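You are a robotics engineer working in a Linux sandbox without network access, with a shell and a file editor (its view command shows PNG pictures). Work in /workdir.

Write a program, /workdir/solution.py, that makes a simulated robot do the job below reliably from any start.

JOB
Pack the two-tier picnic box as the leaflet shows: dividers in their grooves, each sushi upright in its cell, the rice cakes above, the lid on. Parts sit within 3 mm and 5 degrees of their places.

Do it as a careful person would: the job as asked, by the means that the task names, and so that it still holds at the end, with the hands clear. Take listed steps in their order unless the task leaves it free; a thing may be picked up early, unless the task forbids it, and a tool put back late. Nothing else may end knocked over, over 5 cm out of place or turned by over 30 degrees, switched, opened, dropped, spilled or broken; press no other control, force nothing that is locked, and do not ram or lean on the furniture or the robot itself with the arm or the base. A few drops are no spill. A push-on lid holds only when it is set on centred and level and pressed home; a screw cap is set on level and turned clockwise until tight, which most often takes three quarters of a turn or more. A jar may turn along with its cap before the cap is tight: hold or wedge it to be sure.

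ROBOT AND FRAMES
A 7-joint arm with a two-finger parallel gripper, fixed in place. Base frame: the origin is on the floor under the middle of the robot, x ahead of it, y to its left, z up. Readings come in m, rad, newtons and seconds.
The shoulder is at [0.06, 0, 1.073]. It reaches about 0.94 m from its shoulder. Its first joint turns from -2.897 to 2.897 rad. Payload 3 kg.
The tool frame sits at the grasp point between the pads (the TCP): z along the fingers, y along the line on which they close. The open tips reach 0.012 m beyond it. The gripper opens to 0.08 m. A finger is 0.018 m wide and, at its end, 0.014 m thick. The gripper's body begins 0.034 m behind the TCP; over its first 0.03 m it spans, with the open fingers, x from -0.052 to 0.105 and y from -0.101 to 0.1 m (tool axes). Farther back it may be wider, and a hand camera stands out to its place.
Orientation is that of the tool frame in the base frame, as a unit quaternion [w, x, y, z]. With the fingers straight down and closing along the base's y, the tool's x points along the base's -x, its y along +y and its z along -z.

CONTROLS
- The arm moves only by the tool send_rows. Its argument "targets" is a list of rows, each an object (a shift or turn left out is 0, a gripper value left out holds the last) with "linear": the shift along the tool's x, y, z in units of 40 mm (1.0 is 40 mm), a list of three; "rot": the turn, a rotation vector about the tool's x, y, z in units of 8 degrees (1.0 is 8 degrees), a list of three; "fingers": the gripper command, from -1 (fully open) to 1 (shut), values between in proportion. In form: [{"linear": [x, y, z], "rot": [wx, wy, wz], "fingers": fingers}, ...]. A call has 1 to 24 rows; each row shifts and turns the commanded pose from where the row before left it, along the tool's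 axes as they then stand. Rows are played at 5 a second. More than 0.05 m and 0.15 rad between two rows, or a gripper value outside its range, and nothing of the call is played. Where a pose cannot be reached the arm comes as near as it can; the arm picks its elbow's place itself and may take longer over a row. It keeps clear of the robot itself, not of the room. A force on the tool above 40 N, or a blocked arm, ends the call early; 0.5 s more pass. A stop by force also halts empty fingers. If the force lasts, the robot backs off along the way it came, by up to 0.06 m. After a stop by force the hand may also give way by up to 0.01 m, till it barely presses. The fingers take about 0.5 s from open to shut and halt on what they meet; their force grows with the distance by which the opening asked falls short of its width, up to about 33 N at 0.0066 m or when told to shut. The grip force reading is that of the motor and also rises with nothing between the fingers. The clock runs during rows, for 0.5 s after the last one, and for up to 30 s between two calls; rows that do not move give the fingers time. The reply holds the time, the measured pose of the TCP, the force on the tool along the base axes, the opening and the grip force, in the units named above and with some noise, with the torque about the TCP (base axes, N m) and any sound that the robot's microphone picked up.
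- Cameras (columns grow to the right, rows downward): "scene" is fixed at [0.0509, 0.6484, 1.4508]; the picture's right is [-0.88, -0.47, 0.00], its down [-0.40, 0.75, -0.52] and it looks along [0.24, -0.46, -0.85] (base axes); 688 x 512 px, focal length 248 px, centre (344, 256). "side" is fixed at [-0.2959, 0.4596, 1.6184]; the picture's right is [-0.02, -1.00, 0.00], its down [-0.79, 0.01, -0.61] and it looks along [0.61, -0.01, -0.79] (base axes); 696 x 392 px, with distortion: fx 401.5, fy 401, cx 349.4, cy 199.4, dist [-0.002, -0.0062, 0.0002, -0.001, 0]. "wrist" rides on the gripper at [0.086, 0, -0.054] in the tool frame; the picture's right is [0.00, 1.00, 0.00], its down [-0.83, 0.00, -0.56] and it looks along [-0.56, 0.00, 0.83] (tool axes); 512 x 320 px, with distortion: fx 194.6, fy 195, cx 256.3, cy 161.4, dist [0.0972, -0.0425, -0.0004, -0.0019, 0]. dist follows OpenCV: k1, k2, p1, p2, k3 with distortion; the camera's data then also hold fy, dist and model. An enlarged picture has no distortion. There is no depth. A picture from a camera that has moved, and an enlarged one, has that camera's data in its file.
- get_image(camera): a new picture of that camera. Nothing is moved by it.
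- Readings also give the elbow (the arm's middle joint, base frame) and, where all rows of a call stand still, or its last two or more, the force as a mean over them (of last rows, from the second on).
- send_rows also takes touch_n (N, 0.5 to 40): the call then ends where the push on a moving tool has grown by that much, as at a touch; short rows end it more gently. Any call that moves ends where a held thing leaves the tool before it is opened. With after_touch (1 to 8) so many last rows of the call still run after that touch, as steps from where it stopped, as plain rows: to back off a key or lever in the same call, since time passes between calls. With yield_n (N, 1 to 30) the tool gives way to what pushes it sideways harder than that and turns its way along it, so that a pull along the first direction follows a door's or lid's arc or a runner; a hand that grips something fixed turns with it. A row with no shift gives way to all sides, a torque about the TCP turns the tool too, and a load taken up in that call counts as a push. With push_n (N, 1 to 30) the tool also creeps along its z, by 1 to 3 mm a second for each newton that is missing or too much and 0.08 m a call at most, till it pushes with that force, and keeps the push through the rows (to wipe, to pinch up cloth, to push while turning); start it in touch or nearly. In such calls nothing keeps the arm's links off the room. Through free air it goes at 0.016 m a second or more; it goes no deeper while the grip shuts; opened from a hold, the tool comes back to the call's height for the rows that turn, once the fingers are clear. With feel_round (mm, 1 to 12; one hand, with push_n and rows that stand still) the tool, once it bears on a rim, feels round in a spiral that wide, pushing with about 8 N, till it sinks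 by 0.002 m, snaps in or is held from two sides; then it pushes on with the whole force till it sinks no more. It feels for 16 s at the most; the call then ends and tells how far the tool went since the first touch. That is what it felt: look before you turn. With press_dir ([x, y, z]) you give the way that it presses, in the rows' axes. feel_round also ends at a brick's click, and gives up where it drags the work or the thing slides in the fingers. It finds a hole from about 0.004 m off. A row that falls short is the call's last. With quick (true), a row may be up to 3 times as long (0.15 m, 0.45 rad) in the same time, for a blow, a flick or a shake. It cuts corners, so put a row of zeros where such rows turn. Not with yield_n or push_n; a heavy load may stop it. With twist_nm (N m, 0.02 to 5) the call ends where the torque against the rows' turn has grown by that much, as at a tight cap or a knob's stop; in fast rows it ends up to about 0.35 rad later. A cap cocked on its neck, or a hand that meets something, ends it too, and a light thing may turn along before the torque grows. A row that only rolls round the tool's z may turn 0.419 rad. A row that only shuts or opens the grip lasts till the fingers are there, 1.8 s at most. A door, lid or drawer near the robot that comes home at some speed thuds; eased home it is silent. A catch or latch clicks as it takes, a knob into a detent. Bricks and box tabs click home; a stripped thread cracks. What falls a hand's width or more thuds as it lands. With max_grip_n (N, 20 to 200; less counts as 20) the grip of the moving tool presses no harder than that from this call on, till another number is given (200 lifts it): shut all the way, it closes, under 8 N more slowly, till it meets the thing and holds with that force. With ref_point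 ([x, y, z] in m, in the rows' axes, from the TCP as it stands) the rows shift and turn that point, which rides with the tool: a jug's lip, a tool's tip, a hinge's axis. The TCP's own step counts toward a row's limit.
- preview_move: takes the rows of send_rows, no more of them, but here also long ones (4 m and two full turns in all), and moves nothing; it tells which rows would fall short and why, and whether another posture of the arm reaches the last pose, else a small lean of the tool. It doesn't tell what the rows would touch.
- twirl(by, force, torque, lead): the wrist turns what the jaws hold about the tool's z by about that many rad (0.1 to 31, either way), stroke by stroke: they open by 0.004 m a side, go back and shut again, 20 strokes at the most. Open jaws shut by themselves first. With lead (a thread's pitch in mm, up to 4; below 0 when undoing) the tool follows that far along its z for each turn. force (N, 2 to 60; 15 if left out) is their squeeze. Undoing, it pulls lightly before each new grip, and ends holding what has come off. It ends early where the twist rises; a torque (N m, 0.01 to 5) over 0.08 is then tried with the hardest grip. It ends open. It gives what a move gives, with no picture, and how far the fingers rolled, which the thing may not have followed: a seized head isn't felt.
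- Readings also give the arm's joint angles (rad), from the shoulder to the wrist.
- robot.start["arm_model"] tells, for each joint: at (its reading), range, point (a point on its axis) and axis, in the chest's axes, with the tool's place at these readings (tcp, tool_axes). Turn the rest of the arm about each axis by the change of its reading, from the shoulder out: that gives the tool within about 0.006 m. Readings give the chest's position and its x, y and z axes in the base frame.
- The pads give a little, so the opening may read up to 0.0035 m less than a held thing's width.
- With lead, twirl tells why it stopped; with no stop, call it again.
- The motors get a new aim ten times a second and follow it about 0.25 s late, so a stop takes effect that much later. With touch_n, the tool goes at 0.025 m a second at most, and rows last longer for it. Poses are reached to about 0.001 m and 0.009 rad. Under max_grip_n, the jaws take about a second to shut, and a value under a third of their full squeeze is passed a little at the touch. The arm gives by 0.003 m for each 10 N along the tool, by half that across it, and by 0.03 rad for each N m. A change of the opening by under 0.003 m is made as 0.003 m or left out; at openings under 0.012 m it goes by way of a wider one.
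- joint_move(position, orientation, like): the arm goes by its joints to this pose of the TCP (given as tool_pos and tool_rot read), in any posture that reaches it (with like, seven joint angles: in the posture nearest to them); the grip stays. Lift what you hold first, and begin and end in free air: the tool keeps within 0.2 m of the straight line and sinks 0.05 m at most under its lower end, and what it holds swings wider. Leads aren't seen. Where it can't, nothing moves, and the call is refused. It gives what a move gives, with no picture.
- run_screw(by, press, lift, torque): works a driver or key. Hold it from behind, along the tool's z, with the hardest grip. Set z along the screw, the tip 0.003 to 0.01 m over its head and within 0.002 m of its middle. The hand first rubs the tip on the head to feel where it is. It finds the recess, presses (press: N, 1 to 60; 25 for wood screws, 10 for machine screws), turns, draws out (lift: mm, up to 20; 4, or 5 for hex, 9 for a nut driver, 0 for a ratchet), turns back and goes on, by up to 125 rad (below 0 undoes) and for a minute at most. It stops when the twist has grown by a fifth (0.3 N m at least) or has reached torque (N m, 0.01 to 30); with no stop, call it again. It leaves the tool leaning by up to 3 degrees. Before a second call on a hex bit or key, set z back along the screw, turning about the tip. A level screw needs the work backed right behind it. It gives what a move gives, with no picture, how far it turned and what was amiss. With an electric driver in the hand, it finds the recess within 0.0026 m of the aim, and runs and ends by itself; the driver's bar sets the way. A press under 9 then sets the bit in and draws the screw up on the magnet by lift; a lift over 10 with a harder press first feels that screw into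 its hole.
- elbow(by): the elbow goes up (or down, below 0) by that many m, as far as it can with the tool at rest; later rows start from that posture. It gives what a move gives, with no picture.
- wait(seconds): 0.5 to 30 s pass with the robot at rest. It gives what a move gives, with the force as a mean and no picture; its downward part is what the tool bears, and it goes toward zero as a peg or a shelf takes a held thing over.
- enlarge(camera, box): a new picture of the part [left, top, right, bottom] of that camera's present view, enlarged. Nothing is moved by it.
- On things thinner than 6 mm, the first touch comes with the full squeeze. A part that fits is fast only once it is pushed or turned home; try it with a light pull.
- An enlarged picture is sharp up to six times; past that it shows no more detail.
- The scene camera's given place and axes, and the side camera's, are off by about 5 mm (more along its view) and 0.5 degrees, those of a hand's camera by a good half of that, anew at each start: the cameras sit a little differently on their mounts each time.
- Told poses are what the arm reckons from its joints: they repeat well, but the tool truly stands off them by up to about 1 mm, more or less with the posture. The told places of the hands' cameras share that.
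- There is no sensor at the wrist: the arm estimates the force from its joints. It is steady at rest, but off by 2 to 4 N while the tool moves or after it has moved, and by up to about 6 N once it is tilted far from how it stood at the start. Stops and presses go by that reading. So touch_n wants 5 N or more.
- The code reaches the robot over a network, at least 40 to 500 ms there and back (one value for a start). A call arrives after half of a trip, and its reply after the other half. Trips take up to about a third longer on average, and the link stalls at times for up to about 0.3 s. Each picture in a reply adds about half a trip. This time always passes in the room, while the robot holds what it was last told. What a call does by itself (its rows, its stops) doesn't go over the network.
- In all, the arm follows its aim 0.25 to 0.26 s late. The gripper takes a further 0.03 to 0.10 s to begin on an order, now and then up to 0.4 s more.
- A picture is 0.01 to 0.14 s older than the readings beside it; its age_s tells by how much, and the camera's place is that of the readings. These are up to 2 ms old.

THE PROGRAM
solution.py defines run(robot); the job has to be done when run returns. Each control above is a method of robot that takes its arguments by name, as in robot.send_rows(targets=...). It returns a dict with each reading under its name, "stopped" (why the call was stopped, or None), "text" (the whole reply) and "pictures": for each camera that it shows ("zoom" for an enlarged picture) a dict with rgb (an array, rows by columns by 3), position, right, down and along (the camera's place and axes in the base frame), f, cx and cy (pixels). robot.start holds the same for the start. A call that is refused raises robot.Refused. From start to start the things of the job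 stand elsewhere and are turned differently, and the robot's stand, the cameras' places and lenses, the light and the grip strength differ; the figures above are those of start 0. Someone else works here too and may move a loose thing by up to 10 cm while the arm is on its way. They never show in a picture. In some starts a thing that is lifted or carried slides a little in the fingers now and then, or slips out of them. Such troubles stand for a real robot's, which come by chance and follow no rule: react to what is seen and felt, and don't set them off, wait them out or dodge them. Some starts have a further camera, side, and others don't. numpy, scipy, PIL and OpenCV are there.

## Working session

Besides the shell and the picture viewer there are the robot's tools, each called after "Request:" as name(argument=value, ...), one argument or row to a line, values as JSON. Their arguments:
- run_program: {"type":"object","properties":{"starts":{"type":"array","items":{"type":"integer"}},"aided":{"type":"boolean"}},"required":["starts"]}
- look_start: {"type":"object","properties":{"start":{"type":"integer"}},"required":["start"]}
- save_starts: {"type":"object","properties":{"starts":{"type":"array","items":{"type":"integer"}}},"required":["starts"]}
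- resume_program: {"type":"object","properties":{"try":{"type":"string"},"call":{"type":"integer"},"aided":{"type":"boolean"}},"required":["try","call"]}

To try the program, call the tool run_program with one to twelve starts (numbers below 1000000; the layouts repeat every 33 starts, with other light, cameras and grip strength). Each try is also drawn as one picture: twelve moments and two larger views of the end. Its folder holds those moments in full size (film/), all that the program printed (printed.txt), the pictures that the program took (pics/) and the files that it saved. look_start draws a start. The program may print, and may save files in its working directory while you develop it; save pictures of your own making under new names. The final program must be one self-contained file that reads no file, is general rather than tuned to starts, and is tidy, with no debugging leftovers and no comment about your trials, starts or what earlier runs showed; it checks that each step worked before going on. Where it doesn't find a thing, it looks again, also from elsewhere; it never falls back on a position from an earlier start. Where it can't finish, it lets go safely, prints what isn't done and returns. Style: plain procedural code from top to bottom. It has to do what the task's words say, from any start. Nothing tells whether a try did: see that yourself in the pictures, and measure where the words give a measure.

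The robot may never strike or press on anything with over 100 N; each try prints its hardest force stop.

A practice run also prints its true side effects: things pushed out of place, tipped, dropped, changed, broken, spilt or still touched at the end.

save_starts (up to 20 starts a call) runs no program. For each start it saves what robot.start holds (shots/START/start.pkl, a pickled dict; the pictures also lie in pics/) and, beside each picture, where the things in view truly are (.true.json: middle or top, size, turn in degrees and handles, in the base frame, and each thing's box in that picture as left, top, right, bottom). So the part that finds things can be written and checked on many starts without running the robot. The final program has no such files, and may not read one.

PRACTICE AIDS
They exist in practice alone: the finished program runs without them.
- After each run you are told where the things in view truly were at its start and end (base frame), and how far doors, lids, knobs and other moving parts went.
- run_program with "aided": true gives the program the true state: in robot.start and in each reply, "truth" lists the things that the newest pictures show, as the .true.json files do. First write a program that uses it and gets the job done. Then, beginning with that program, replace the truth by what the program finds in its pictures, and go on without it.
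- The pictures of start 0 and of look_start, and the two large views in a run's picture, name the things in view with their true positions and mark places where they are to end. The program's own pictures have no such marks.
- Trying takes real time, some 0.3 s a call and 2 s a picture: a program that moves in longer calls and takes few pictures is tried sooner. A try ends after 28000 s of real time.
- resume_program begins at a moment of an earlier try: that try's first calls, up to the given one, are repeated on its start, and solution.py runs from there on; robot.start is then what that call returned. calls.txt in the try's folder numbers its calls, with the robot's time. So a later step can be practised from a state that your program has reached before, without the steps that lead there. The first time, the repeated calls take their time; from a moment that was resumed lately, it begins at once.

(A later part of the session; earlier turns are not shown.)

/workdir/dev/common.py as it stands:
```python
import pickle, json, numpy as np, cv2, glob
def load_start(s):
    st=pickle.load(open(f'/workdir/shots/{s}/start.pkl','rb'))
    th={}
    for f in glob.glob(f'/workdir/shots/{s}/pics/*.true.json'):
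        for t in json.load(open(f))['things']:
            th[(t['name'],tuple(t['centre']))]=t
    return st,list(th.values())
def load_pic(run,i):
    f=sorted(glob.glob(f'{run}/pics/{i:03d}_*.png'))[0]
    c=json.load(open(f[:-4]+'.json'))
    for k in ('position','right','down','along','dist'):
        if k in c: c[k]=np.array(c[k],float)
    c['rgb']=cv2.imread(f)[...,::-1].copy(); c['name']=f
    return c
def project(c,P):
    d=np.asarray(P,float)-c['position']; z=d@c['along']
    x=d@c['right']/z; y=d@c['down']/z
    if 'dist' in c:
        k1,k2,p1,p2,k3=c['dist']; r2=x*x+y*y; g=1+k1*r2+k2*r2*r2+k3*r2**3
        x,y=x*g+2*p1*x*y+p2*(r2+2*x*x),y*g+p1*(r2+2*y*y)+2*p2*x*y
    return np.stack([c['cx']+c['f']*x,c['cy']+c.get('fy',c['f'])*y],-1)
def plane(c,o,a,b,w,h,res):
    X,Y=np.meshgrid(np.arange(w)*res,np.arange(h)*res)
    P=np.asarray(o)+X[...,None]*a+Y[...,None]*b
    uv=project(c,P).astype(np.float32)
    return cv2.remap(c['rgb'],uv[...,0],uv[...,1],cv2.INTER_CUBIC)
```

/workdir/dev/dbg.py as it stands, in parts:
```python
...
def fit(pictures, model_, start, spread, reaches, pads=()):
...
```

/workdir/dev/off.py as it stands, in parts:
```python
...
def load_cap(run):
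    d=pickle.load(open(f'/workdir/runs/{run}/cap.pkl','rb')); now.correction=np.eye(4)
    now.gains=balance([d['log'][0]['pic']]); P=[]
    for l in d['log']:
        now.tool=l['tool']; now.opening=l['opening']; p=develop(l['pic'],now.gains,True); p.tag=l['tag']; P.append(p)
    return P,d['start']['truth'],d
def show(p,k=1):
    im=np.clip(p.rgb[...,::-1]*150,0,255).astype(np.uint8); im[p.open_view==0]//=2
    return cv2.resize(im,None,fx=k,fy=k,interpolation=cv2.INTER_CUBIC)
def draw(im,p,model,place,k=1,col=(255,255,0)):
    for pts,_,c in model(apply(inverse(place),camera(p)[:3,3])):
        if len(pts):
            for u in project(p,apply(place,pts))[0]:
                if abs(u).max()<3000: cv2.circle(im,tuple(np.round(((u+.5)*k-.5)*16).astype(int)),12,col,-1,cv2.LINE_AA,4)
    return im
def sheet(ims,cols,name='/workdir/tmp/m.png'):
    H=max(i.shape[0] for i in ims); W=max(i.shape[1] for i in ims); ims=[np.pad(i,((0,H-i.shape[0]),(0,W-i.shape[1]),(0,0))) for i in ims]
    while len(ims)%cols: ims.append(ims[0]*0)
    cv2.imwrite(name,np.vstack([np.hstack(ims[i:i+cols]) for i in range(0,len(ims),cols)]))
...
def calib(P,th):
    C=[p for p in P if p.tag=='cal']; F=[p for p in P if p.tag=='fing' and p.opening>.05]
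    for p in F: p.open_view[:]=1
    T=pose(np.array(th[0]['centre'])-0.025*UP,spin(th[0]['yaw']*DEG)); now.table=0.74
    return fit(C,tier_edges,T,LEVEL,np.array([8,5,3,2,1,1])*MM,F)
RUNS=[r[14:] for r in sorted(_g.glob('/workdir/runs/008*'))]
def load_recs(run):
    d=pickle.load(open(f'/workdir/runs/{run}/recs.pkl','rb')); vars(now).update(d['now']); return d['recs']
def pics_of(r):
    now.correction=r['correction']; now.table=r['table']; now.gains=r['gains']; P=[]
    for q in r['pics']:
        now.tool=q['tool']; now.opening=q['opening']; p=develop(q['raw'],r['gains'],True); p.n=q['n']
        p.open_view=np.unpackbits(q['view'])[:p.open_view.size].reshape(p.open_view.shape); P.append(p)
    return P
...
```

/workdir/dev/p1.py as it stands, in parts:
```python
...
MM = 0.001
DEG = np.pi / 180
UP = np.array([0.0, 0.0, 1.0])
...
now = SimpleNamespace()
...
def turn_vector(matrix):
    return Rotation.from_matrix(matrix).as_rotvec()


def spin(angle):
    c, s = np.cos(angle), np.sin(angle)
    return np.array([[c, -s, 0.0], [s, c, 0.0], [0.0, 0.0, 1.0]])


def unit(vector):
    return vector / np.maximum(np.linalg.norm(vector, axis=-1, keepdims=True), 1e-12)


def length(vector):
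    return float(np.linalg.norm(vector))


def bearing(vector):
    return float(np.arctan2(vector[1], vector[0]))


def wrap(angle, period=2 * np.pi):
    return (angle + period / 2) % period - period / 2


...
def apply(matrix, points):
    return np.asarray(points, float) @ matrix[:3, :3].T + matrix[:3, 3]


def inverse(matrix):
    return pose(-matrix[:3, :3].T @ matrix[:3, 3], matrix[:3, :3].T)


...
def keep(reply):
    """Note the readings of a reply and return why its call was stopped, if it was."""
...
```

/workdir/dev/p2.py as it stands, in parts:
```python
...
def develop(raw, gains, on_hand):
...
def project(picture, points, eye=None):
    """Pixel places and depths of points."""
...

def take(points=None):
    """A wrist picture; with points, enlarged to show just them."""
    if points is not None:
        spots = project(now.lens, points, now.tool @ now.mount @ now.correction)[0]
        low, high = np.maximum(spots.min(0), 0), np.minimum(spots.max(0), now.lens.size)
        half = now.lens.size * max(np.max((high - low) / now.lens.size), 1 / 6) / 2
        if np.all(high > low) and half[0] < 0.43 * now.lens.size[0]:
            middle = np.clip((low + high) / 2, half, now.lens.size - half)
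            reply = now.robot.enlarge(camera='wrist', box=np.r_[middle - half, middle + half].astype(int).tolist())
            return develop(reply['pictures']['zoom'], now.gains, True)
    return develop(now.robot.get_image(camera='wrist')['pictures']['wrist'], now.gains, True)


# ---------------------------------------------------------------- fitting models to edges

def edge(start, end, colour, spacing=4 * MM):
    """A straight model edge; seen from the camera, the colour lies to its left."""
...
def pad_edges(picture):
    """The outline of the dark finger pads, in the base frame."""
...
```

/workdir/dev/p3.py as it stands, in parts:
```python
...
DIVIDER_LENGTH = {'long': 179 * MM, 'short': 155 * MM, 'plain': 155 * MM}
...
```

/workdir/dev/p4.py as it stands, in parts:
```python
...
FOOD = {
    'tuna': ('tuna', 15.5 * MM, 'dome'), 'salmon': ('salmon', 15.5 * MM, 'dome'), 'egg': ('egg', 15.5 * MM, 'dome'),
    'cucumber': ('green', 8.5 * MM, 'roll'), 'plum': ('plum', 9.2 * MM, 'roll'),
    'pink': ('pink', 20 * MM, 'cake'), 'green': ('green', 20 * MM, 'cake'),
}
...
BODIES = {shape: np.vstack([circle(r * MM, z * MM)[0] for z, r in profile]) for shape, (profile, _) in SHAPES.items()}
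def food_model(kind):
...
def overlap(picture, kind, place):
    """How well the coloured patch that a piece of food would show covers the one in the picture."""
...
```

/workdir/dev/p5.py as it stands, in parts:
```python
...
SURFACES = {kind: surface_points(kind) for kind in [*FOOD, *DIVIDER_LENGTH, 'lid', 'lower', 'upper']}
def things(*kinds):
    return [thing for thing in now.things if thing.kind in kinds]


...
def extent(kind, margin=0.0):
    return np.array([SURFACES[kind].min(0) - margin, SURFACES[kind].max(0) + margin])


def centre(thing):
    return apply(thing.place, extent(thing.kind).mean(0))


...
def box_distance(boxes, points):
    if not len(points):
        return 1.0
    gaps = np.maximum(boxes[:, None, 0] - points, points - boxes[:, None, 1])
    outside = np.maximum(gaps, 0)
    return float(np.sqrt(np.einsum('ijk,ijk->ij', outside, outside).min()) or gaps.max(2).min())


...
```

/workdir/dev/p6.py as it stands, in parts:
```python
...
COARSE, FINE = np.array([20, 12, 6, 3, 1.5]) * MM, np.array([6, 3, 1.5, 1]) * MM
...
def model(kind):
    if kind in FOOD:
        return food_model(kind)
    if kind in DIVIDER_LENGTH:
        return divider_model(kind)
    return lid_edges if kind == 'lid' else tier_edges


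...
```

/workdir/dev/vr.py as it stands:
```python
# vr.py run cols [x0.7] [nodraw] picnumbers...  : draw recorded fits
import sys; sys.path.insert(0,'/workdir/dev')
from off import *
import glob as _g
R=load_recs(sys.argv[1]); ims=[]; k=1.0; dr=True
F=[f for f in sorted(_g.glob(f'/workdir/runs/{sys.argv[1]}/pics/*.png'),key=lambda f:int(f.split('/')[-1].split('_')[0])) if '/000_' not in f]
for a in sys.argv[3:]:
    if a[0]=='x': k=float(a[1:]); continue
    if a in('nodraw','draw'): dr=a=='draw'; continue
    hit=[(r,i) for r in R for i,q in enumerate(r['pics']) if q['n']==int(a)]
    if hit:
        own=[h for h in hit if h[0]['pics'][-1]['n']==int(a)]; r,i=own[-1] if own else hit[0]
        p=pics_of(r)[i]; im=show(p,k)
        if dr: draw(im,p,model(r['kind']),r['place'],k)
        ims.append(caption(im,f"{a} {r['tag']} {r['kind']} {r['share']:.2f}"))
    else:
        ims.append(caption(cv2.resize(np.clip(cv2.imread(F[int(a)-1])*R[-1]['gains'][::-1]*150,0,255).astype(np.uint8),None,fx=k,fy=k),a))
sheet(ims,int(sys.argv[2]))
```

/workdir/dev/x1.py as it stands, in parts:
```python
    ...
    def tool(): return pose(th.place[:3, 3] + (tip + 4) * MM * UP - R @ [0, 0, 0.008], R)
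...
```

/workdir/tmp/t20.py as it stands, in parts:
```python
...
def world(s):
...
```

```bash
cd /workdir && cat > tmp/tr.py <<'EOF'
import sys,glob,numpy as np
rows=[]
for f in sorted(glob.glob(f'runs/{sys.argv[1]}_*/log.txt')):
  for l in open(f):
    if 'TRIAL' not in l: continue
    h,r=l.split('TRIAL')[1].split(']'); k=h.split(); w=[float(x) for x in h.split('[')[1].split()]
    c=r.split(); op=[float(x.strip('(').split('/')[0]) for x in c]; sq=[float(x.split('/')[1].strip('!)')) for x in c]
    if not w[0]: continue
    rows.append((k[1],f.split('start')[1].split('/')[0],k[0],k[2],'w%.3f'%(w[-1]/w[0]),'%.1f+-%.1f min %.1f'%(np.mean(op),np.std(op),min(op)),'sq %.1f max %.1f'%(np.median(sq),max(sq)),'!%d'%sum('!' in x for x in c), ' '.join(c[-3:]) if w[-1]/w[0]<.98 else ''))
for r in sorted(rows): print(*r)
EOF
python3 tmp/tr.py 013; grep -h "TRIAL.* hold" runs/013_start9/log.txt runs/013_start4/log.txt | cut -d']' -f3 | cut -c1-400
```

```text
hold 37 egg 30 w0.979 31.4+-0.5 min 29.6 sq 0.5 max 4.7 !2 (31.6/0.3) (31.6/0.2) (31.6/0.3)
hold 37 plum 30 w0.999 31.9+-0.3 min 31.2 sq 0.8 max 2.5 !0 
hold 42 cucumber 30 w0.987 30.9+-0.6 min 30.1 sq 1.4 max 2.4 !4 
hold 42 tuna 15 w0.920 31.6+-0.1 min 31.5 sq 0.2 max 0.7 !1 (31.7/0.6) (31.7/0.0) (31.7/0.2)
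hold 9 cucumber 15 w0.967 31.0+-0.8 min 29.9 sq 1.1 max 4.5 !0 (29.9/1.7) (29.9/1.1) (29.9/1.7)
hold 9 egg 30 w0.960 31.5+-0.4 min 30.6 sq 0.7 max 7.3 !1 (31.9/0.4) (31.9/0.1) (31.9/0.2)
move 12 plum 3 w0.954 31.3+-0.1 min 31.1 sq 0.4 max 0.9 !1 31.1/0.4! 31.4/0.9 31.4/0.4
move 12 tuna 3 w0.966 31.2+-0.6 min 30.7 sq 1.8 max 2.0 !3 30.7/2.0! 30.8/1.8! 32.0/0.0!
move 13 cucumber 18 w0.972 31.4+-0.6 min 30.2 sq 0.3 max 2.2 !4 31.8/0.2 31.8/0.0 31.8/0.1
move 13 tuna 3 w0.956 31.9+-0.6 min 31.4 sq 0.1 max 0.1 !1 31.4/0.1! 31.6/0.1 32.8/0.1
move 37 cucumber 30 w0.998 31.9+-0.6 min 30.0 sq 1.6 max 2.7 !1 
move 37 salmon 3 w0.957 31.5+-0.5 min 30.8 sq 1.0 max 1.2 !1 30.8/1.2! 31.6/1.0 32.0/1.0
move 42 cucumber 30 w0.995 31.0+-0.7 min 29.9 sq 1.6 max 2.5 !19 
move 42 egg 30 w1.009 31.0+-0.6 min 30.1 sq 1.2 max 2.4 !25 
move 9 plum 30 w1.027 31.7+-1.3 min 29.7 sq 0.9 max 2.2 !1 
move 9 tuna 3 w0.964 31.3+-0.4 min 30.8 sq 1.6 max 1.8 !2 30.8/1.6! 31.5/1.8! 31.7/0.2
move20 12 cucumber 30 w1.006 30.9+-0.3 min 30.1 sq 1.4 max 1.9 !17 
move20 12 egg 3 w0.951 31.3+-0.4 min 31.0 sq 0.6 max 1.1 !2 31.0/1.1! 31.9/0.0! 31.1/0.6
move20 13 cucumber 12 w0.936 30.3+-1.6 min 25.4 sq 1.9 max 11.0 !8 31.4/1.1! 25.4/11.0! 31.6/0.1
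move20 13 salmon 30 w0.990 30.9+-0.2 min 30.8 sq 1.4 max 2.1 !29 
move20 37 cucumber 30 w0.985 31.9+-0.7 min 30.0 sq 1.2 max 2.9 !0 
move20 37 egg 12 w0.959 30.6+-1.8 min 25.7 sq 0.8 max 10.0 !1 29.6/1.1 29.6/2.0 32.0/0.6
move20 4 egg 30 w1.008 31.0+-0.3 min 30.7 sq 1.4 max 1.9 !22 
move20 4 plum 30 w0.998 32.6+-0.4 min 31.7 sq 0.1 max 2.0 !0 
move20 42 plum 15 w0.967 30.9+-0.2 min 30.6 sq 1.2 max 1.7 !14 31.1/1.6! 30.6/1.7! 31.1/1.2!
move20 42 tuna 9 w0.916 31.1+-0.8 min 30.4 sq 1.4 max 1.8 !6 30.8/1.8 31.1/0.1! 33.1/0.1
move20 9 salmon 30 w0.995 31.3+-0.8 min 29.5 sq 0.6 max 2.9 !3 
slope 13 egg 3 w0.952 32.4+-0.6 min 31.6 sq 0.1 max 0.1 !0 31.6/0.1 32.8/0.1 32.8/0.1
slope 37 salmon 6 w0.964 31.5+-0.9 min 30.4 sq 0.5 max 1.1 !1 32.0/0.3 32.0/0.7 32.8/0.1
slope 4 salmon 3 w0.927 32.6+-0.5 min 31.9 sq 0.1 max 0.1 !1 31.9/0.1! 32.9/0.1 32.9/0.1
slope 42 salmon 3 w0.934 30.4+-2.5 min 26.9 sq 0.1 max 18.1 !0 26.9/18.1 32.2/0.1 32.2/0.1
slope 9 cucumber 30 w0.989 32.7+-0.7 min 30.4 sq 0.1 max 1.7 !2 
slope 9 tuna 3 w0.949 31.0+-1.0 min 29.5 sq 2.1 max 2.8 !1 31.7/2.8 31.7/0.7 29.5/2.1!
still 12 tuna 9 w0.957 30.4+-1.3 min 27.7 sq 1.8 max 20.0 !5 29.0/3.3! 27.7/20.0 31.7/0.1
still 13 salmon 27 w0.962 30.9+-0.5 min 30.4 sq 1.6 max 2.2 !17 31.4/0.1! 31.6/0.3 31.6/0.5
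still 37 tuna 18 w0.966 31.0+-1.6 min 26.9 sq 1.1 max 16.7 !4 32.0/0.3 28.5/16.7 32.0/0.9
still 4 cucumber 3 w0.971 31.8+-0.0 min 31.7 sq 0.1 max 0.4 !1 31.8/0.1! 31.7/0.0 31.8/0.4
still 4 tuna 15 w0.971 30.6+-0.8 min 29.3 sq 1.6 max 3.2 !4 29.9/1.9 30.0/1.5 29.9/1.7
still 42 egg 3 w0.944 29.8+-2.5 min 26.2 sq 0.6 max 16.1 !1 31.7/0.1! 26.2/16.1 31.5/0.6
still 9 salmon 12 w0.968 31.3+-1.9 min 29.0 sq 1.4 max 3.8 !6 29.7/3.8 31.7/1.3 31.5/0.0!
still20 12 salmon 21 w0.955 31.3+-1.5 min 26.9 sq 1.2 max 18.4 !11 26.9/18.4 33.1/0.0 33.1/0.0
still20 13 plum 3 w0.953 31.8+-0.8 min 30.8 sq 0.1 max 2.3 !1 30.8/2.3 31.8/0.0! 32.8/0.1
still20 13 tuna 30 w0.993 30.9+-0.1 min 30.8 sq 1.3 max 2.7 !27 
still20 37 tuna 6 w0.970 30.8+-1.6 min 28.5 sq 2.1 max 16.1 !1 31.6/0.0 30.0/5.1 28.5/16.1
still20 4 cucumber 9 w0.970 32.1+-1.1 min 30.0 sq 0.1 max 1.9 !2 30.0/1.8 33.0/0.0 33.0/0.0
still20 4 egg 30 w0.999 31.1+-0.3 min 30.7 sq 1.6 max 2.5 !21 
still20 42 salmon 30 w0.998 31.2+-1.0 min 29.2 sq 1.2 max 3.4 !11 
still20 9 egg 30 w0.981 31.1+-0.8 min 29.5 sq 1.1 max 6.1 !5 
 30.8/1.3! (30.8/1.0) (30.6/1.2) (30.8/1.5) (30.6/1.9) 32.1/1.3 (31.7/1.0) (31.7/1.1) (31.7/1.0) (31.7/0.5) 30.8/7.3 (31.7/0.2) (31.7/0.8) (31.7/0.4) (31.7/0.3) 31.9/0.0 (31.5/0.6) (31.5/0.1) (31.5/0.9) (31.5/1.0) 31.7/0.9 (31.7/1.0) (31.7/0.4) (31.7/0.0) (31.7/0.6) 31.9/0.3 (31.9/0.6) (31.9/0.4) (31.9/0.1) (31.9/0.2)
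 30.4/4.5 (31.5/1.0) (31.7/1.7) (31.7/1.5) (31.5/0.8) 31.9/0.1 (31.7/0.6) (31.7/0.0) (31.7/0.9) (31.7/0.3) 29.9/1.7 (29.9/2.1) (29.9/1.7) (29.9/1.1) (29.9/1.7)
```

```bash
cd /workdir
cat > tmp/t21.py <<'EOF'
import sys; sys.path.insert(0,'dev')
from off import *
for run in ('011_start1','011_start4','011_start9','011_start10'):
    R=load_recs(run); ys=[]; py=[]; mv=[]
    for r in R:
        if r['tag']=='inhand':
            p=pics_of(r)[0]
            pl,sh=fit([p],model(r['kind']),r['start'],[3*MM,3*MM,0,0,0,0],FINE)
            if sh>.5: ys.append(apply(inverse(p.tool),pl[:3,3]+.016*UP)[1]*1e3)
            p.open_view[:]=1
            e=lambda eye:[(apply(inverse(p.tool),a),b@p.tool[:3,:3],c) for a,b,c in pad_edges(p)]
            pl,sh=fit([p],e,p.tool,[2*MM,2*MM,0,0,0,0],FINE[1:])
            py.append((inverse(p.tool)@pl)[:2,3]*1e3)
        if r['tag']=='after':
            T=r['pics'][0]['tool']; mv.append((T[:3,:3].T@(r['place']-r['start'])[:3,3])[:2]*1e3)
    print(run,'inhand y',np.round([np.median(ys),np.std(ys)],2),len(ys),'pads',np.median(py,0),np.std(py,0),'moved',np.median(mv,0), 'corr',r['correction'][:3,3]*1e3,turn_vector(r['correction'][:3,:3])/DEG)
EOF
python3 tmp/t21.py
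```

```text
011_start1 inhand y [-0.27  0.55] 21 pads [ 0.0388 -0.4054] [0.4237 0.2171] moved [-0.0592 -0.6007] corr [-1.5394  0.3177 -0.6651] [0.5295 0.0981 0.0239]
011_start4 inhand y [1.11 0.53] 28 pads [-0.3914  0.9375] [0.2544 0.3865] moved [0.0578 0.6804] corr [4.1061 2.4032 1.0682] [ 0.1311 -0.7934  0.3772]
011_start9 inhand y [0.03 1.08] 24 pads [ 0.3195 -0.0077] [0.2964 0.2753] moved [-0.0067  0.3452] corr [-3.2773 -1.8855  5.663 ] [ 0.4036  0.1155 -0.1954]
011_start10 inhand y [0.39 0.51] 25 pads [-0.1929  0.5013] [0.3195 0.246 ] moved [-0.0395  0.7011] corr [ 2.8819 -2.996  -8.0857] [ 0.0176 -0.0017 -0.3928]
```

```bash
cd /workdir && cat > tmp/t22.py <<'EOF'
import sys; sys.path.insert(0,'dev')
from off import *
np.set_printoptions(precision=2)
for run in RUNS:
    P,th,d=load_cap(run); calib(P,th); o=[]
    for p in [p for p in P if p.tag=='fing']:
        p.open_view[:]=1
        e=lambda eye:[(apply(inverse(p.tool),a),b@p.tool[:3,:3],c) for a,b,c in pad_edges(p)]
        pl,sh=fit([p],e,p.tool,[2*MM,2*MM,0,0,0,0],FINE[1:])
        o.append(f"{p.opening*1e3:.0f}:{(inverse(p.tool)@pl)[:2,3]*1e3}{sh:.1f}")
    print(run,*o)
EOF
python3 tmp/t22.py; python3 dev/vr.py 011_start4 2 nodraw 49 52 64 67 | tail -1
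```

```text
008_start33 0:[ 0.65 -0.  ]0.4 80:[ 0.09 -0.12]0.9 0:[ 0.81 -0.89]0.5 80:[-0.01  0.11]0.9
008_start36 0:[-0.28  0.94]0.6 80:[-0.4   0.27]1.0 0:[ 0.14 -1.18]0.6 80:[ 0.13 -0.07]1.0
008_start37 0:[-0.12 -0.8 ]0.7 80:[-0.07 -0.13]0.8 0:[-0.2   1.19]0.7 80:[0.07 0.03]1.0
008_start38 0:[-0.25 -1.04]0.6 80:[-0.12 -0.15]1.0 0:[0.09 0.66]0.7 80:[-0.04  0.18]1.0
008_start39 0:[-0.72 -1.21]0.7 80:[-0.3   0.01]1.0 0:[-0.19  1.08]0.7 80:[ 0.29 -0.07]1.0
008_start41 0:[0.48 0.74]0.6 80:[0.1  0.07]0.9 0:[0.11 0.57]0.7 80:[ 0.31 -0.58]1.0
008_start43 0:[ 0.27 -0.95]0.6 80:[ 0.04 -0.09]0.9 0:[0.76 1.08]0.7 80:[0.21 1.08]0.9
008_start44 0:[-0.01 -0.8 ]0.6 80:[-0.16 -0.53]0.9 0:[ 0.51 -0.6 ]0.7 80:[-0.2   0.26]1.0
008_start46 0:[-0.81  1.07]0.7 80:[0.14 0.07]0.9 0:[ 0.27 -0.93]0.7 80:[-0.18 -0.13]1.0
008_start48 0:[ 0.36 -0.83]0.7 80:[-0.24  0.02]0.8 0:[-0.75 -0.96]0.6 80:[0.16 0.02]1.0
008_start49 0:[-0.16 -1.03]0.7 80:[ 0.55 -0.34]0.8 0:[0.12 0.54]0.7 80:[-0.11  0.07]1.0
008_start50 0:[-0.67 -1.03]0.7 80:[-0.01 -0.11]0.9 0:[ 0.01 -1.06]0.7 80:[0.16 0.17]1.0
```

View /workdir/tmp/m.png

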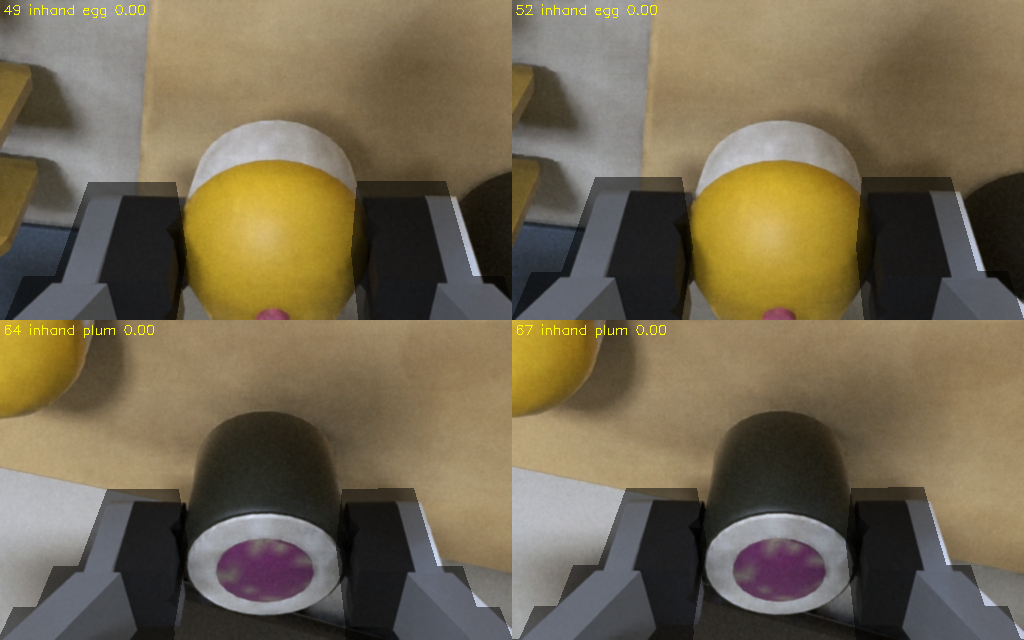

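```bash
cd /workdir && cat > tmp/t22.py <<'EOF'
import sys; sys.path.insert(0,'dev')
from off import *
np.set_printoptions(precision=2); ims=[]
for run in ('008_start43','008_start44'):
    P,th,d=load_cap(run); calib(P,th); o=[]
    for p in [p for p in P if p.tag=='fing' and p.opening>.05]:
        p.open_view[:]=1
        e=lambda eye:[(apply(inverse(p.tool),a),b@p.tool[:3,:3],c) for a,b,c in pad_edges(p)]
        im=draw(show(p,3),p,e,p.tool,3); print(p.opening,p.focal,p.centre,(inverse(p.tool)@p.told)[:3,3]*1e3, turn_vector((inverse(p.tool)@p.told)[:3,:3])/DEG)
        h,w=im.shape[:2]; ims.append(np.hstack([im[h//4:-h//6,:w//5+30],im[h//4:-h//6,-w//5-30:]]))
sheet(ims,2)
EOF
python3 tmp/t22.py
```

```text
0.0801 [361.7 361.7] [255.   37.2] [ 86.74   0.11 -54.73] [-26.85 -26.66  87.1 ]
0.0801 [361.7 361.7] [255.   37.2] [ 86.98   0.76 -54.61] [-26.9  -26.73  86.73]
0.0796 [357.7 357.7] [255.8  40.4] [ 85.81  -1.22 -54.03] [-26.86 -26.78  87.04]
0.08 [357.7 357.7] [255.8  40.4] [ 85.97  -0.46 -54.52] [-26.82 -26.75  87.04]
```

View /workdir/tmp/m.png

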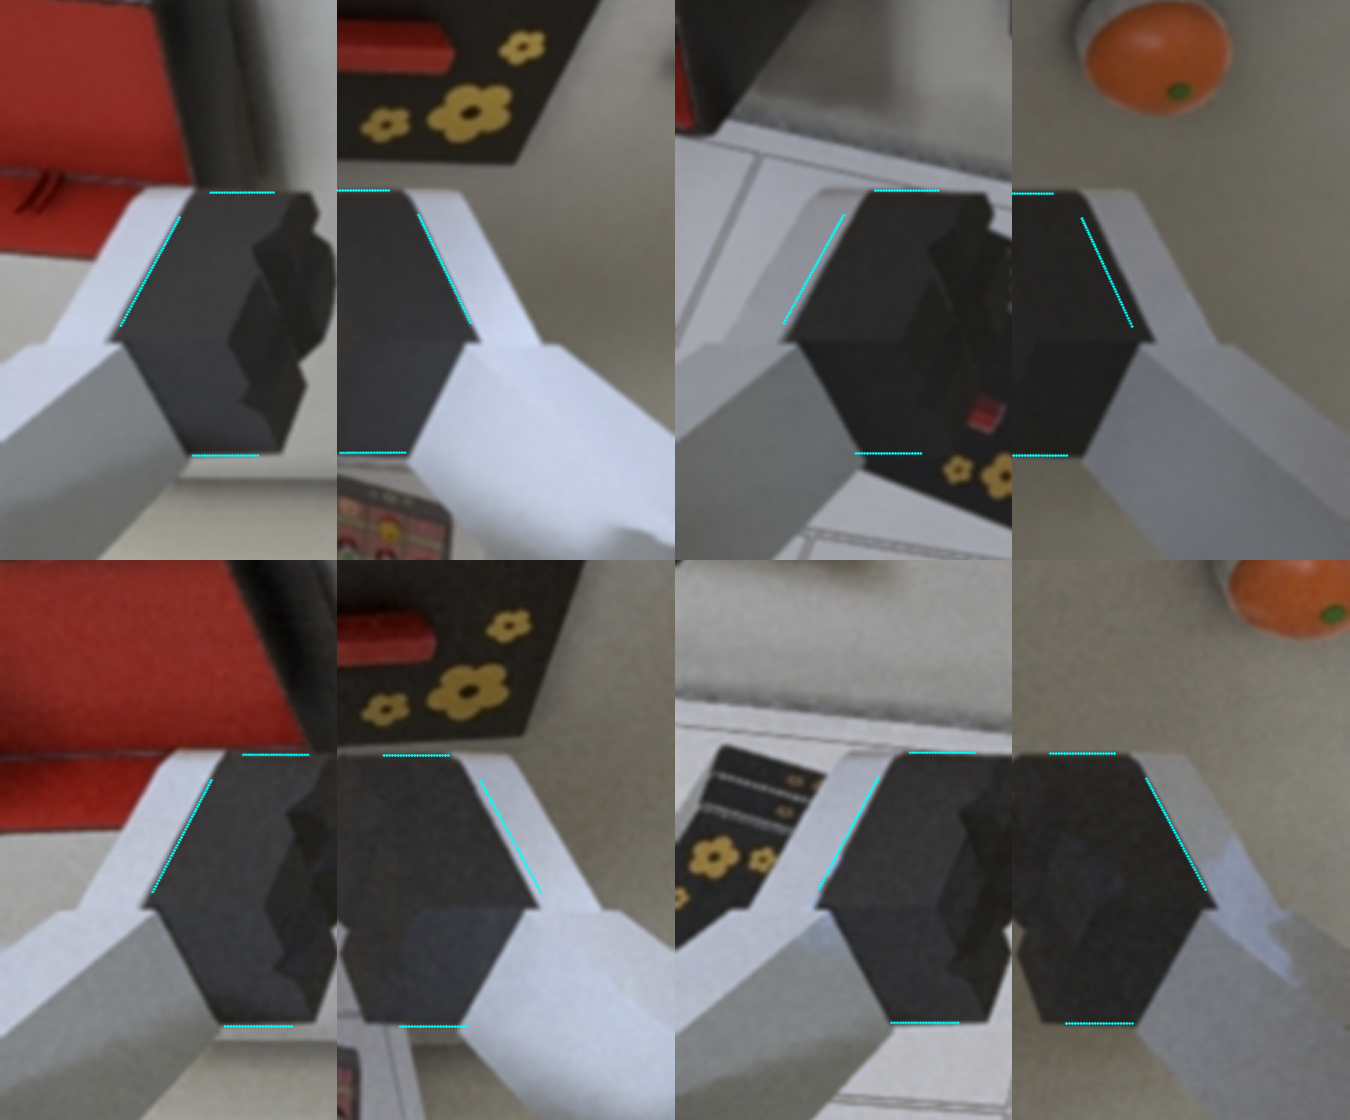

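```bash
cd /workdir && python3 - <<'EOF'
import re
s=open('dev/p2.py').read()
old=s[s.index("def take("):s.index("# ---------------------------------------------------------------- fitting")]
new='''def take(points=None):
    """A wrist picture; with points, enlarged to show just them."""
    box = None
    if points is not None:
        spots = project(now.lens, points, now.tool @ now.mount @ now.correction)[0]
        low, high = np.maximum(spots.min(0), 0), np.minimum(spots.max(0), now.lens.size)
        half = now.lens.size * max(np.max((high - low) / now.lens.size), 1 / 6) / 2
        if np.all(high > low) and half[0] < 0.43 * now.lens.size[0]:
            middle = np.clip((low + high) / 2, half, now.lens.size - half)
            box = np.r_[middle - half, middle + half].astype(int).tolist()
    reply = now.robot.enlarge(camera='wrist', box=box) if box else now.robot.get_image(camera='wrist')
    keep(reply)
    return develop(reply['pictures']['zoom' if box else 'wrist'], now.gains, True)


'''
open('dev/p2.py','w').write(s.replace(old,new))
EOF
python3 - <<'EOF'
import pickle
d=pickle.load(open('/workdir/shots/1/start.pkl','rb')); print({k:v for k,v in d.items() if k not in('pictures','text','arm_model')}); print({k:v for k,v in d['pictures']['wrist'].items() if k!='rgb'})
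EOF
cat > tmp/t23.py <<'EOF'
import sys; sys.path.insert(0,'tmp')
from t20 import *
for s in range(20):
    world(s); lo=things('lower')[0]; c=centre(lo)-now.shoulder; up=things('upper')[0]; li=things('lid')[0]; lg=things('long')[0]
    pts=np.vstack([apply(t.place,SURFACES[t.kind]) for t in things(*DIVIDER_LENGTH)]+[now.rails]); gap=lambda p:box_distance(extent('lower')[None],apply(inverse(lo.place),p))*1e3
    print(s,f'd{length(c[:2]):.3f} bear{bearing(c)/DEG:.0f} yaw-rel{wrap(bearing(lo.place[:3,1])-bearing(c))/DEG:.0f} up{length((centre(up)-now.shoulder)[:2]):.3f} lid{length((centre(li)-now.shoulder)[:2]):.3f} gaps rack{gap(pts):.0f} up{gap(apply(up.place,SURFACES["upper"])):.0f} lid{gap(apply(li.place,SURFACES["lid"])):.0f} food{min(gap(apply(t.place,SURFACES[t.kind])) for t in things(*FOOD)):.0f} shoulder z{now.shoulder[2]:.3f}')
EOF
python3 tmp/t23.py
```

```text
{'stopped': None, 'time_s': 0.0, 'tool_pos': [0.1652, 0.4856, 1.0246], 'tool_rot': [0.0, 0.0, 1.0, -0.001], 'ft_force': [0.0, 0.0, 0.0], 'torque': [0.0, 0.0, 0.0], 'opening': 0.08, 'gripper_force': 0.1, 'joint angles': [1.34, -0.094, 0.017, 2.307, 0.002, 0.93, 1.356], 'elbow': [0.071, 0.051, 1.3951], 'chest position': [-0.0001, -0.0001, 1.073], 'chest axes': [[1.0, -0.0002, 0.0], [0.0002, 1.0, 0.0], [0.0, 0.0, 1.0]]}
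{'position': array([0.0793, 0.4849, 1.0788]), 'right': array([-0.001,  1.   ,  0.   ]), 'down': array([8.264e-01, 7.000e-04, 5.632e-01]), 'along': array([ 5.632e-01,  6.000e-04, -8.264e-01]), 'f': 194.6, 'cx': 256.3, 'cy': 161.4, 'fy': 195.0, 'dist': array([ 0.0972, -0.0425, -0.0004, -0.0019,  0.    ]), 'model': 'radial', 'age_s': 0.078}
load 0.4956498146057129 {'tuna': 270, 'salmon': 270, 'egg': 270, 'cucumber': 270, 'plum': 270, 'pink': 270, 'green': 270, 'long': 8, 'short': 8, 'plain': 8, 'lid': 18, 'lower': 90, 'upper': 90}
0 d0.682 bear44 yaw-rel1 up0.844 lid0.788 gaps rack22 up136 lid45 food139 shoulder z1.073
1 d0.593 bear35 yaw-rel10 up0.729 lid0.610 gaps rack22 up95 lid47 food94 shoulder z1.073
2 d0.782 bear39 yaw-rel5 up0.858 lid0.774 gaps rack66 up102 lid45 food22 shoulder z1.073
3 d0.686 bear32 yaw-rel88 up0.817 lid0.712 gaps rack37 up83 lid99 food159 shoulder z1.073
4 d0.620 bear40 yaw-rel-19 up0.685 lid0.656 gaps rack26 up42 lid38 food125 shoulder z1.073
5 d0.633 bear37 yaw-rel-87 up0.799 lid0.644 gaps rack50 up116 lid87 food34 shoulder z1.073
6 d0.786 bear42 yaw-rel90 up0.803 lid0.786 gaps rack58 up47 lid57 food113 shoulder z1.073
7 d0.740 bear37 yaw-rel8 up0.821 lid0.764 gaps rack22 up30 lid56 food62 shoulder z1.073
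8 d0.749 bear33 yaw-rel12 up0.882 lid0.779 gaps rack22 up69 lid31 food33 shoulder z1.073
9 d0.603 bear30 yaw-rel15 up0.749 lid0.604 gaps rack21 up61 lid58 food55 shoulder z1.073
10 d0.653 bear36 yaw-rel8 up0.772 lid0.663 gaps rack34 up85 lid51 food69 shoulder z1.073
11 d0.735 bear40 yaw-rel5 up0.831 lid0.791 gaps rack22 up45 lid49 food62 shoulder z1.073
12 d0.721 bear35 yaw-rel-73 up0.826 lid0.727 gaps rack28 up80 lid125 food55 shoulder z1.073
13 d0.652 bear31 yaw-rel14 up0.779 lid0.654 gaps rack22 up72 lid57 food101 shoulder z1.073
14 d0.773 bear39 yaw-rel-11 up0.871 lid0.831 gaps rack41 up87 lid153 food71 shoulder z1.073
15 d0.714 bear28 yaw-rel17 up0.868 lid0.723 gaps rack22 up85 lid71 food102 shoulder z1.073
16 d0.740 bear37 yaw-rel8 up0.857 lid0.775 gaps rack22 up72 lid41 food140 shoulder z1.073
17 d0.731 bear-12 yaw-rel12 up0.847 lid0.737 gaps rack22 up69 lid58 food76 shoulder z1.073
18 d0.753 bear33 yaw-rel3 up0.823 lid0.730 gaps rack64 up54 lid27 food32 shoulder z1.073
19 d0.764 bear43 yaw-rel3 up0.811 lid0.813 gaps rack52 up85 lid77 food104 shoulder z1.073
```

```bash
cd /workdir && ls shots/2/pics shots/6/pics; python3 - <<'EOF'
import cv2,json,numpy as np,glob
ims=[]
for s in (2,6,14,18):
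    f=glob.glob(f'shots/{s}/pics/*scene.png')[0]; im=cv2.imread(f); t=json.load(open(f.replace('.png','.true.json')))
    t=t if isinstance(t,list) else t.get('things',t)
    b=[x for x in t if 'lower' in x['name']][0]; bb=[v for k,v in b.items() if 'box' in k][0]; cx,cy=int((bb[0]+bb[2])/2),int((bb[1]+bb[3])/2)
    im=cv2.copyMakeBorder(im,150,150,150,150,0); c=im[cy+150-85:cy+150+85,cx+150-115:cx+150+115]; ims.append(cv2.resize(c,None,fx=2.6,fy=2.6,interpolation=cv2.INTER_CUBIC))
cv2.imwrite('tmp/m.png',np.vstack([np.hstack(ims[:2]),np.hstack(ims[2:])]))
EOF
```

```text
shots/2/pics:
000_scene.json
000_scene.png
000_scene.true.json
000_side.json
000_side.png
000_side.true.json
000_wrist.json
000_wrist.png
000_wrist.true.json

shots/6/pics:
000_scene.json
000_scene.png
000_scene.true.json
000_side.json
000_side.png
000_side.true.json
000_wrist.json
000_wrist.png
000_wrist.true.json
```

View /workdir/tmp/m.png

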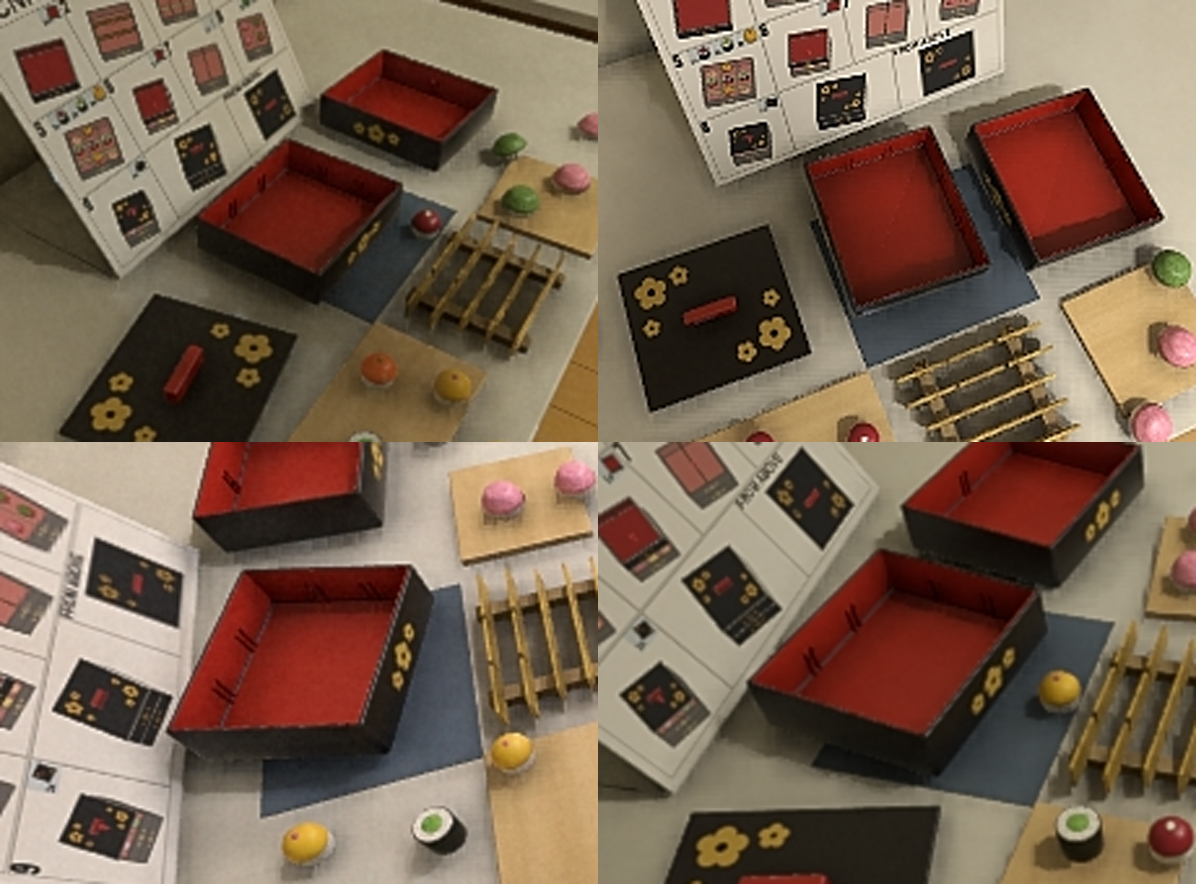

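```bash
cd /workdir && grep -n "fit track\|let_go\|=====" runs/010_start1/log.txt | cut -c1-130 | sed -n '12,48p' | grep -v ==== | awk '{print $3,$4,$5,$6,$7}' | tr '\n' ';' | cut -c1-900
```

```text
c135 p42] let_go short rel;c169 p53] fit track lower;c174 p54] let_go tuna rel;c195 p60] fit track lower;c203 p61] let_go tuna rel;c226 p67] fit track lower;c236 p68] let_go salmon rel;c261 p74] fit track lower;c271 p75] let_go salmon rel;c293 p81] fit track lower;c300 p82] let_go plum rel;c325 p88] fit track lower;c335 p89] let_go cucumber rel;c398 p105] fit track lower;c408 p106] let_go cucumber rel;c430 p112] fit track lower;c440 p113] let_go egg rel;c478 p124] fit track lower;c484 p125] let_go egg rel;c504 p130] fit track lower;c512 p131] let_go upper rel;
```

```bash
cd /workdir && python3 dev/vr.py 010_start1 2 x1.2 60 81 112 124
```

```text
(no output)
```

View /workdir/tmp/m.png

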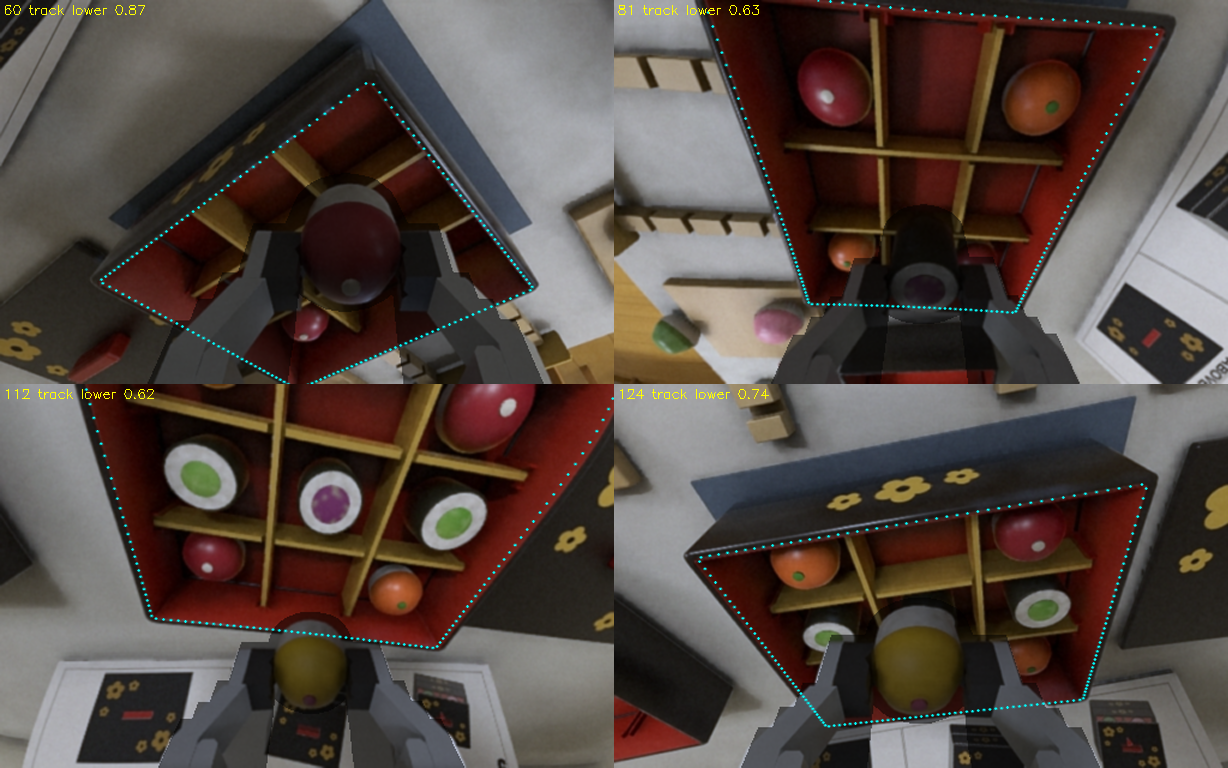

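```bash
cd /workdir && cat > tmp/t24.py <<'EOF'
import sys; sys.path.insert(0,'dev')
from off import *
np.set_printoptions(precision=1)
def squashed(kind,sx,sy):
    S=np.array([sx,sy,1]); m=food_model(kind)
    return lambda eye:[(p*S,unit(t*S),c) for p,t,c in m(eye/S)]
res={}
for run in ('011_start1','011_start4','011_start9','011_start10'):
    R=load_recs(run)
    for r in R:
        if r['tag']=='inhand':
            p=pics_of(r)[0]; k=r['kind']; sh=FOOD[k][2]
            tool=p.told@inverse(now.mount); st=r['start'].copy(); st[:3,:3]=spin(bearing(-tool[:3,0]))
            st=tool@inverse(p.tool)@st
            w=2*BODIES[sh][:,0].max()
            for name,sx,sy in (('plain',1,1),('y',1,min(1,p.opening/w)),('y+1',1,min(1,(p.opening+MM)/w)),('xy',1+.3*(1-min(1,p.opening/w)),min(1,p.opening/w))):
                pl,s=fit([p],squashed(k,sx,sy),st,[3*MM,2*MM,3*MM,0,8*DEG,0],np.r_[10*MM,FINE])
                d=inverse(st)@pl; c=apply(d,[0,0,.016])-[0,0,.016]; b,e=overlap(p,k,pl)
                res.setdefault((sh,name),[]).append([s*10,b/max(e,1)*10,*c*1e3,turn_vector(d[:3,:3])[1]/DEG])
for k,v in sorted(res.items()):
    v=np.array(v); v=v[abs(v[:,4])<5]; print(k,len(v),'med',np.median(v,0),'mad',1.48*np.median(abs(v-np.median(v,0)),0),'min',v[:,:2].min(0))
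EOF
python3 tmp/t24.py
```

```text
('cake', 'plain') 18 med [ 7.5  9.3  1.1 -0.2 -2.2  1.2] mad [1.2 0.1 0.9 1.1 0.9 3.1] min [6.2 9.1]
('cake', 'xy') 19 med [ 8.4  9.2  0.7 -0.4 -1.1  3.1] mad [1.6 0.1 0.5 1.2 1.6 2.8] min [4.2 8.2]
('cake', 'y') 19 med [ 8.   9.1  0.3 -0.5 -0.8  1.7] mad [2.1 0.1 0.2 1.2 1.9 2.8] min [4.2 8.3]
('cake', 'y+1') 19 med [ 8.1  9.2  0.5 -0.4 -1.1  1.6] mad [2.2 0.1 0.6 1.3 1.6 3.5] min [4.9 8.3]
('dome', 'plain') 69 med [ 7.7  9.1  0.6  0.3 -1.   2.7] mad [0.8 0.3 0.5 1.  0.5 1.4] min [1.3 5.7]
('dome', 'xy') 67 med [ 9.7  9.  -0.2  0.4 -0.1  1.3] mad [0.4 0.3 0.6 1.5 0.4 1.1] min [3.4 6.4]
('dome', 'y') 67 med [ 9.7  9.  -0.8  0.5  0.4  0.4] mad [0.4 0.3 0.7 1.5 0.4 1.1] min [0.  3.8]
('dome', 'y+1') 68 med [ 9.6  9.  -0.2  0.5 -0.2  1. ] mad [0.5 0.3 0.8 1.5 0.5 1. ] min [0.  3.2]
('roll', 'plain') 26 med [ 7.   8.   1.3  0.5 -1.1 -0.4] mad [1.  0.9 0.6 1.8 0.5 1.5] min [4.6 7. ]
('roll', 'xy') 26 med [ 8.7  7.9  0.3  0.3 -0.5 -0.5] mad [1.4 1.1 0.4 1.7 0.5 0.7] min [7.2 6.7]
('roll', 'y') 26 med [ 8.7  7.8  0.2  0.3 -0.3 -1.1] mad [1.5 1.  0.5 1.7 0.5 0.8] min [6.9 6.6]
('roll', 'y+1') 26 med [ 8.4  7.9  1.4  0.4 -1.  -1.2] mad [1.1 1.  0.5 1.7 0.6 1.1] min [6.8 6.8]
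```

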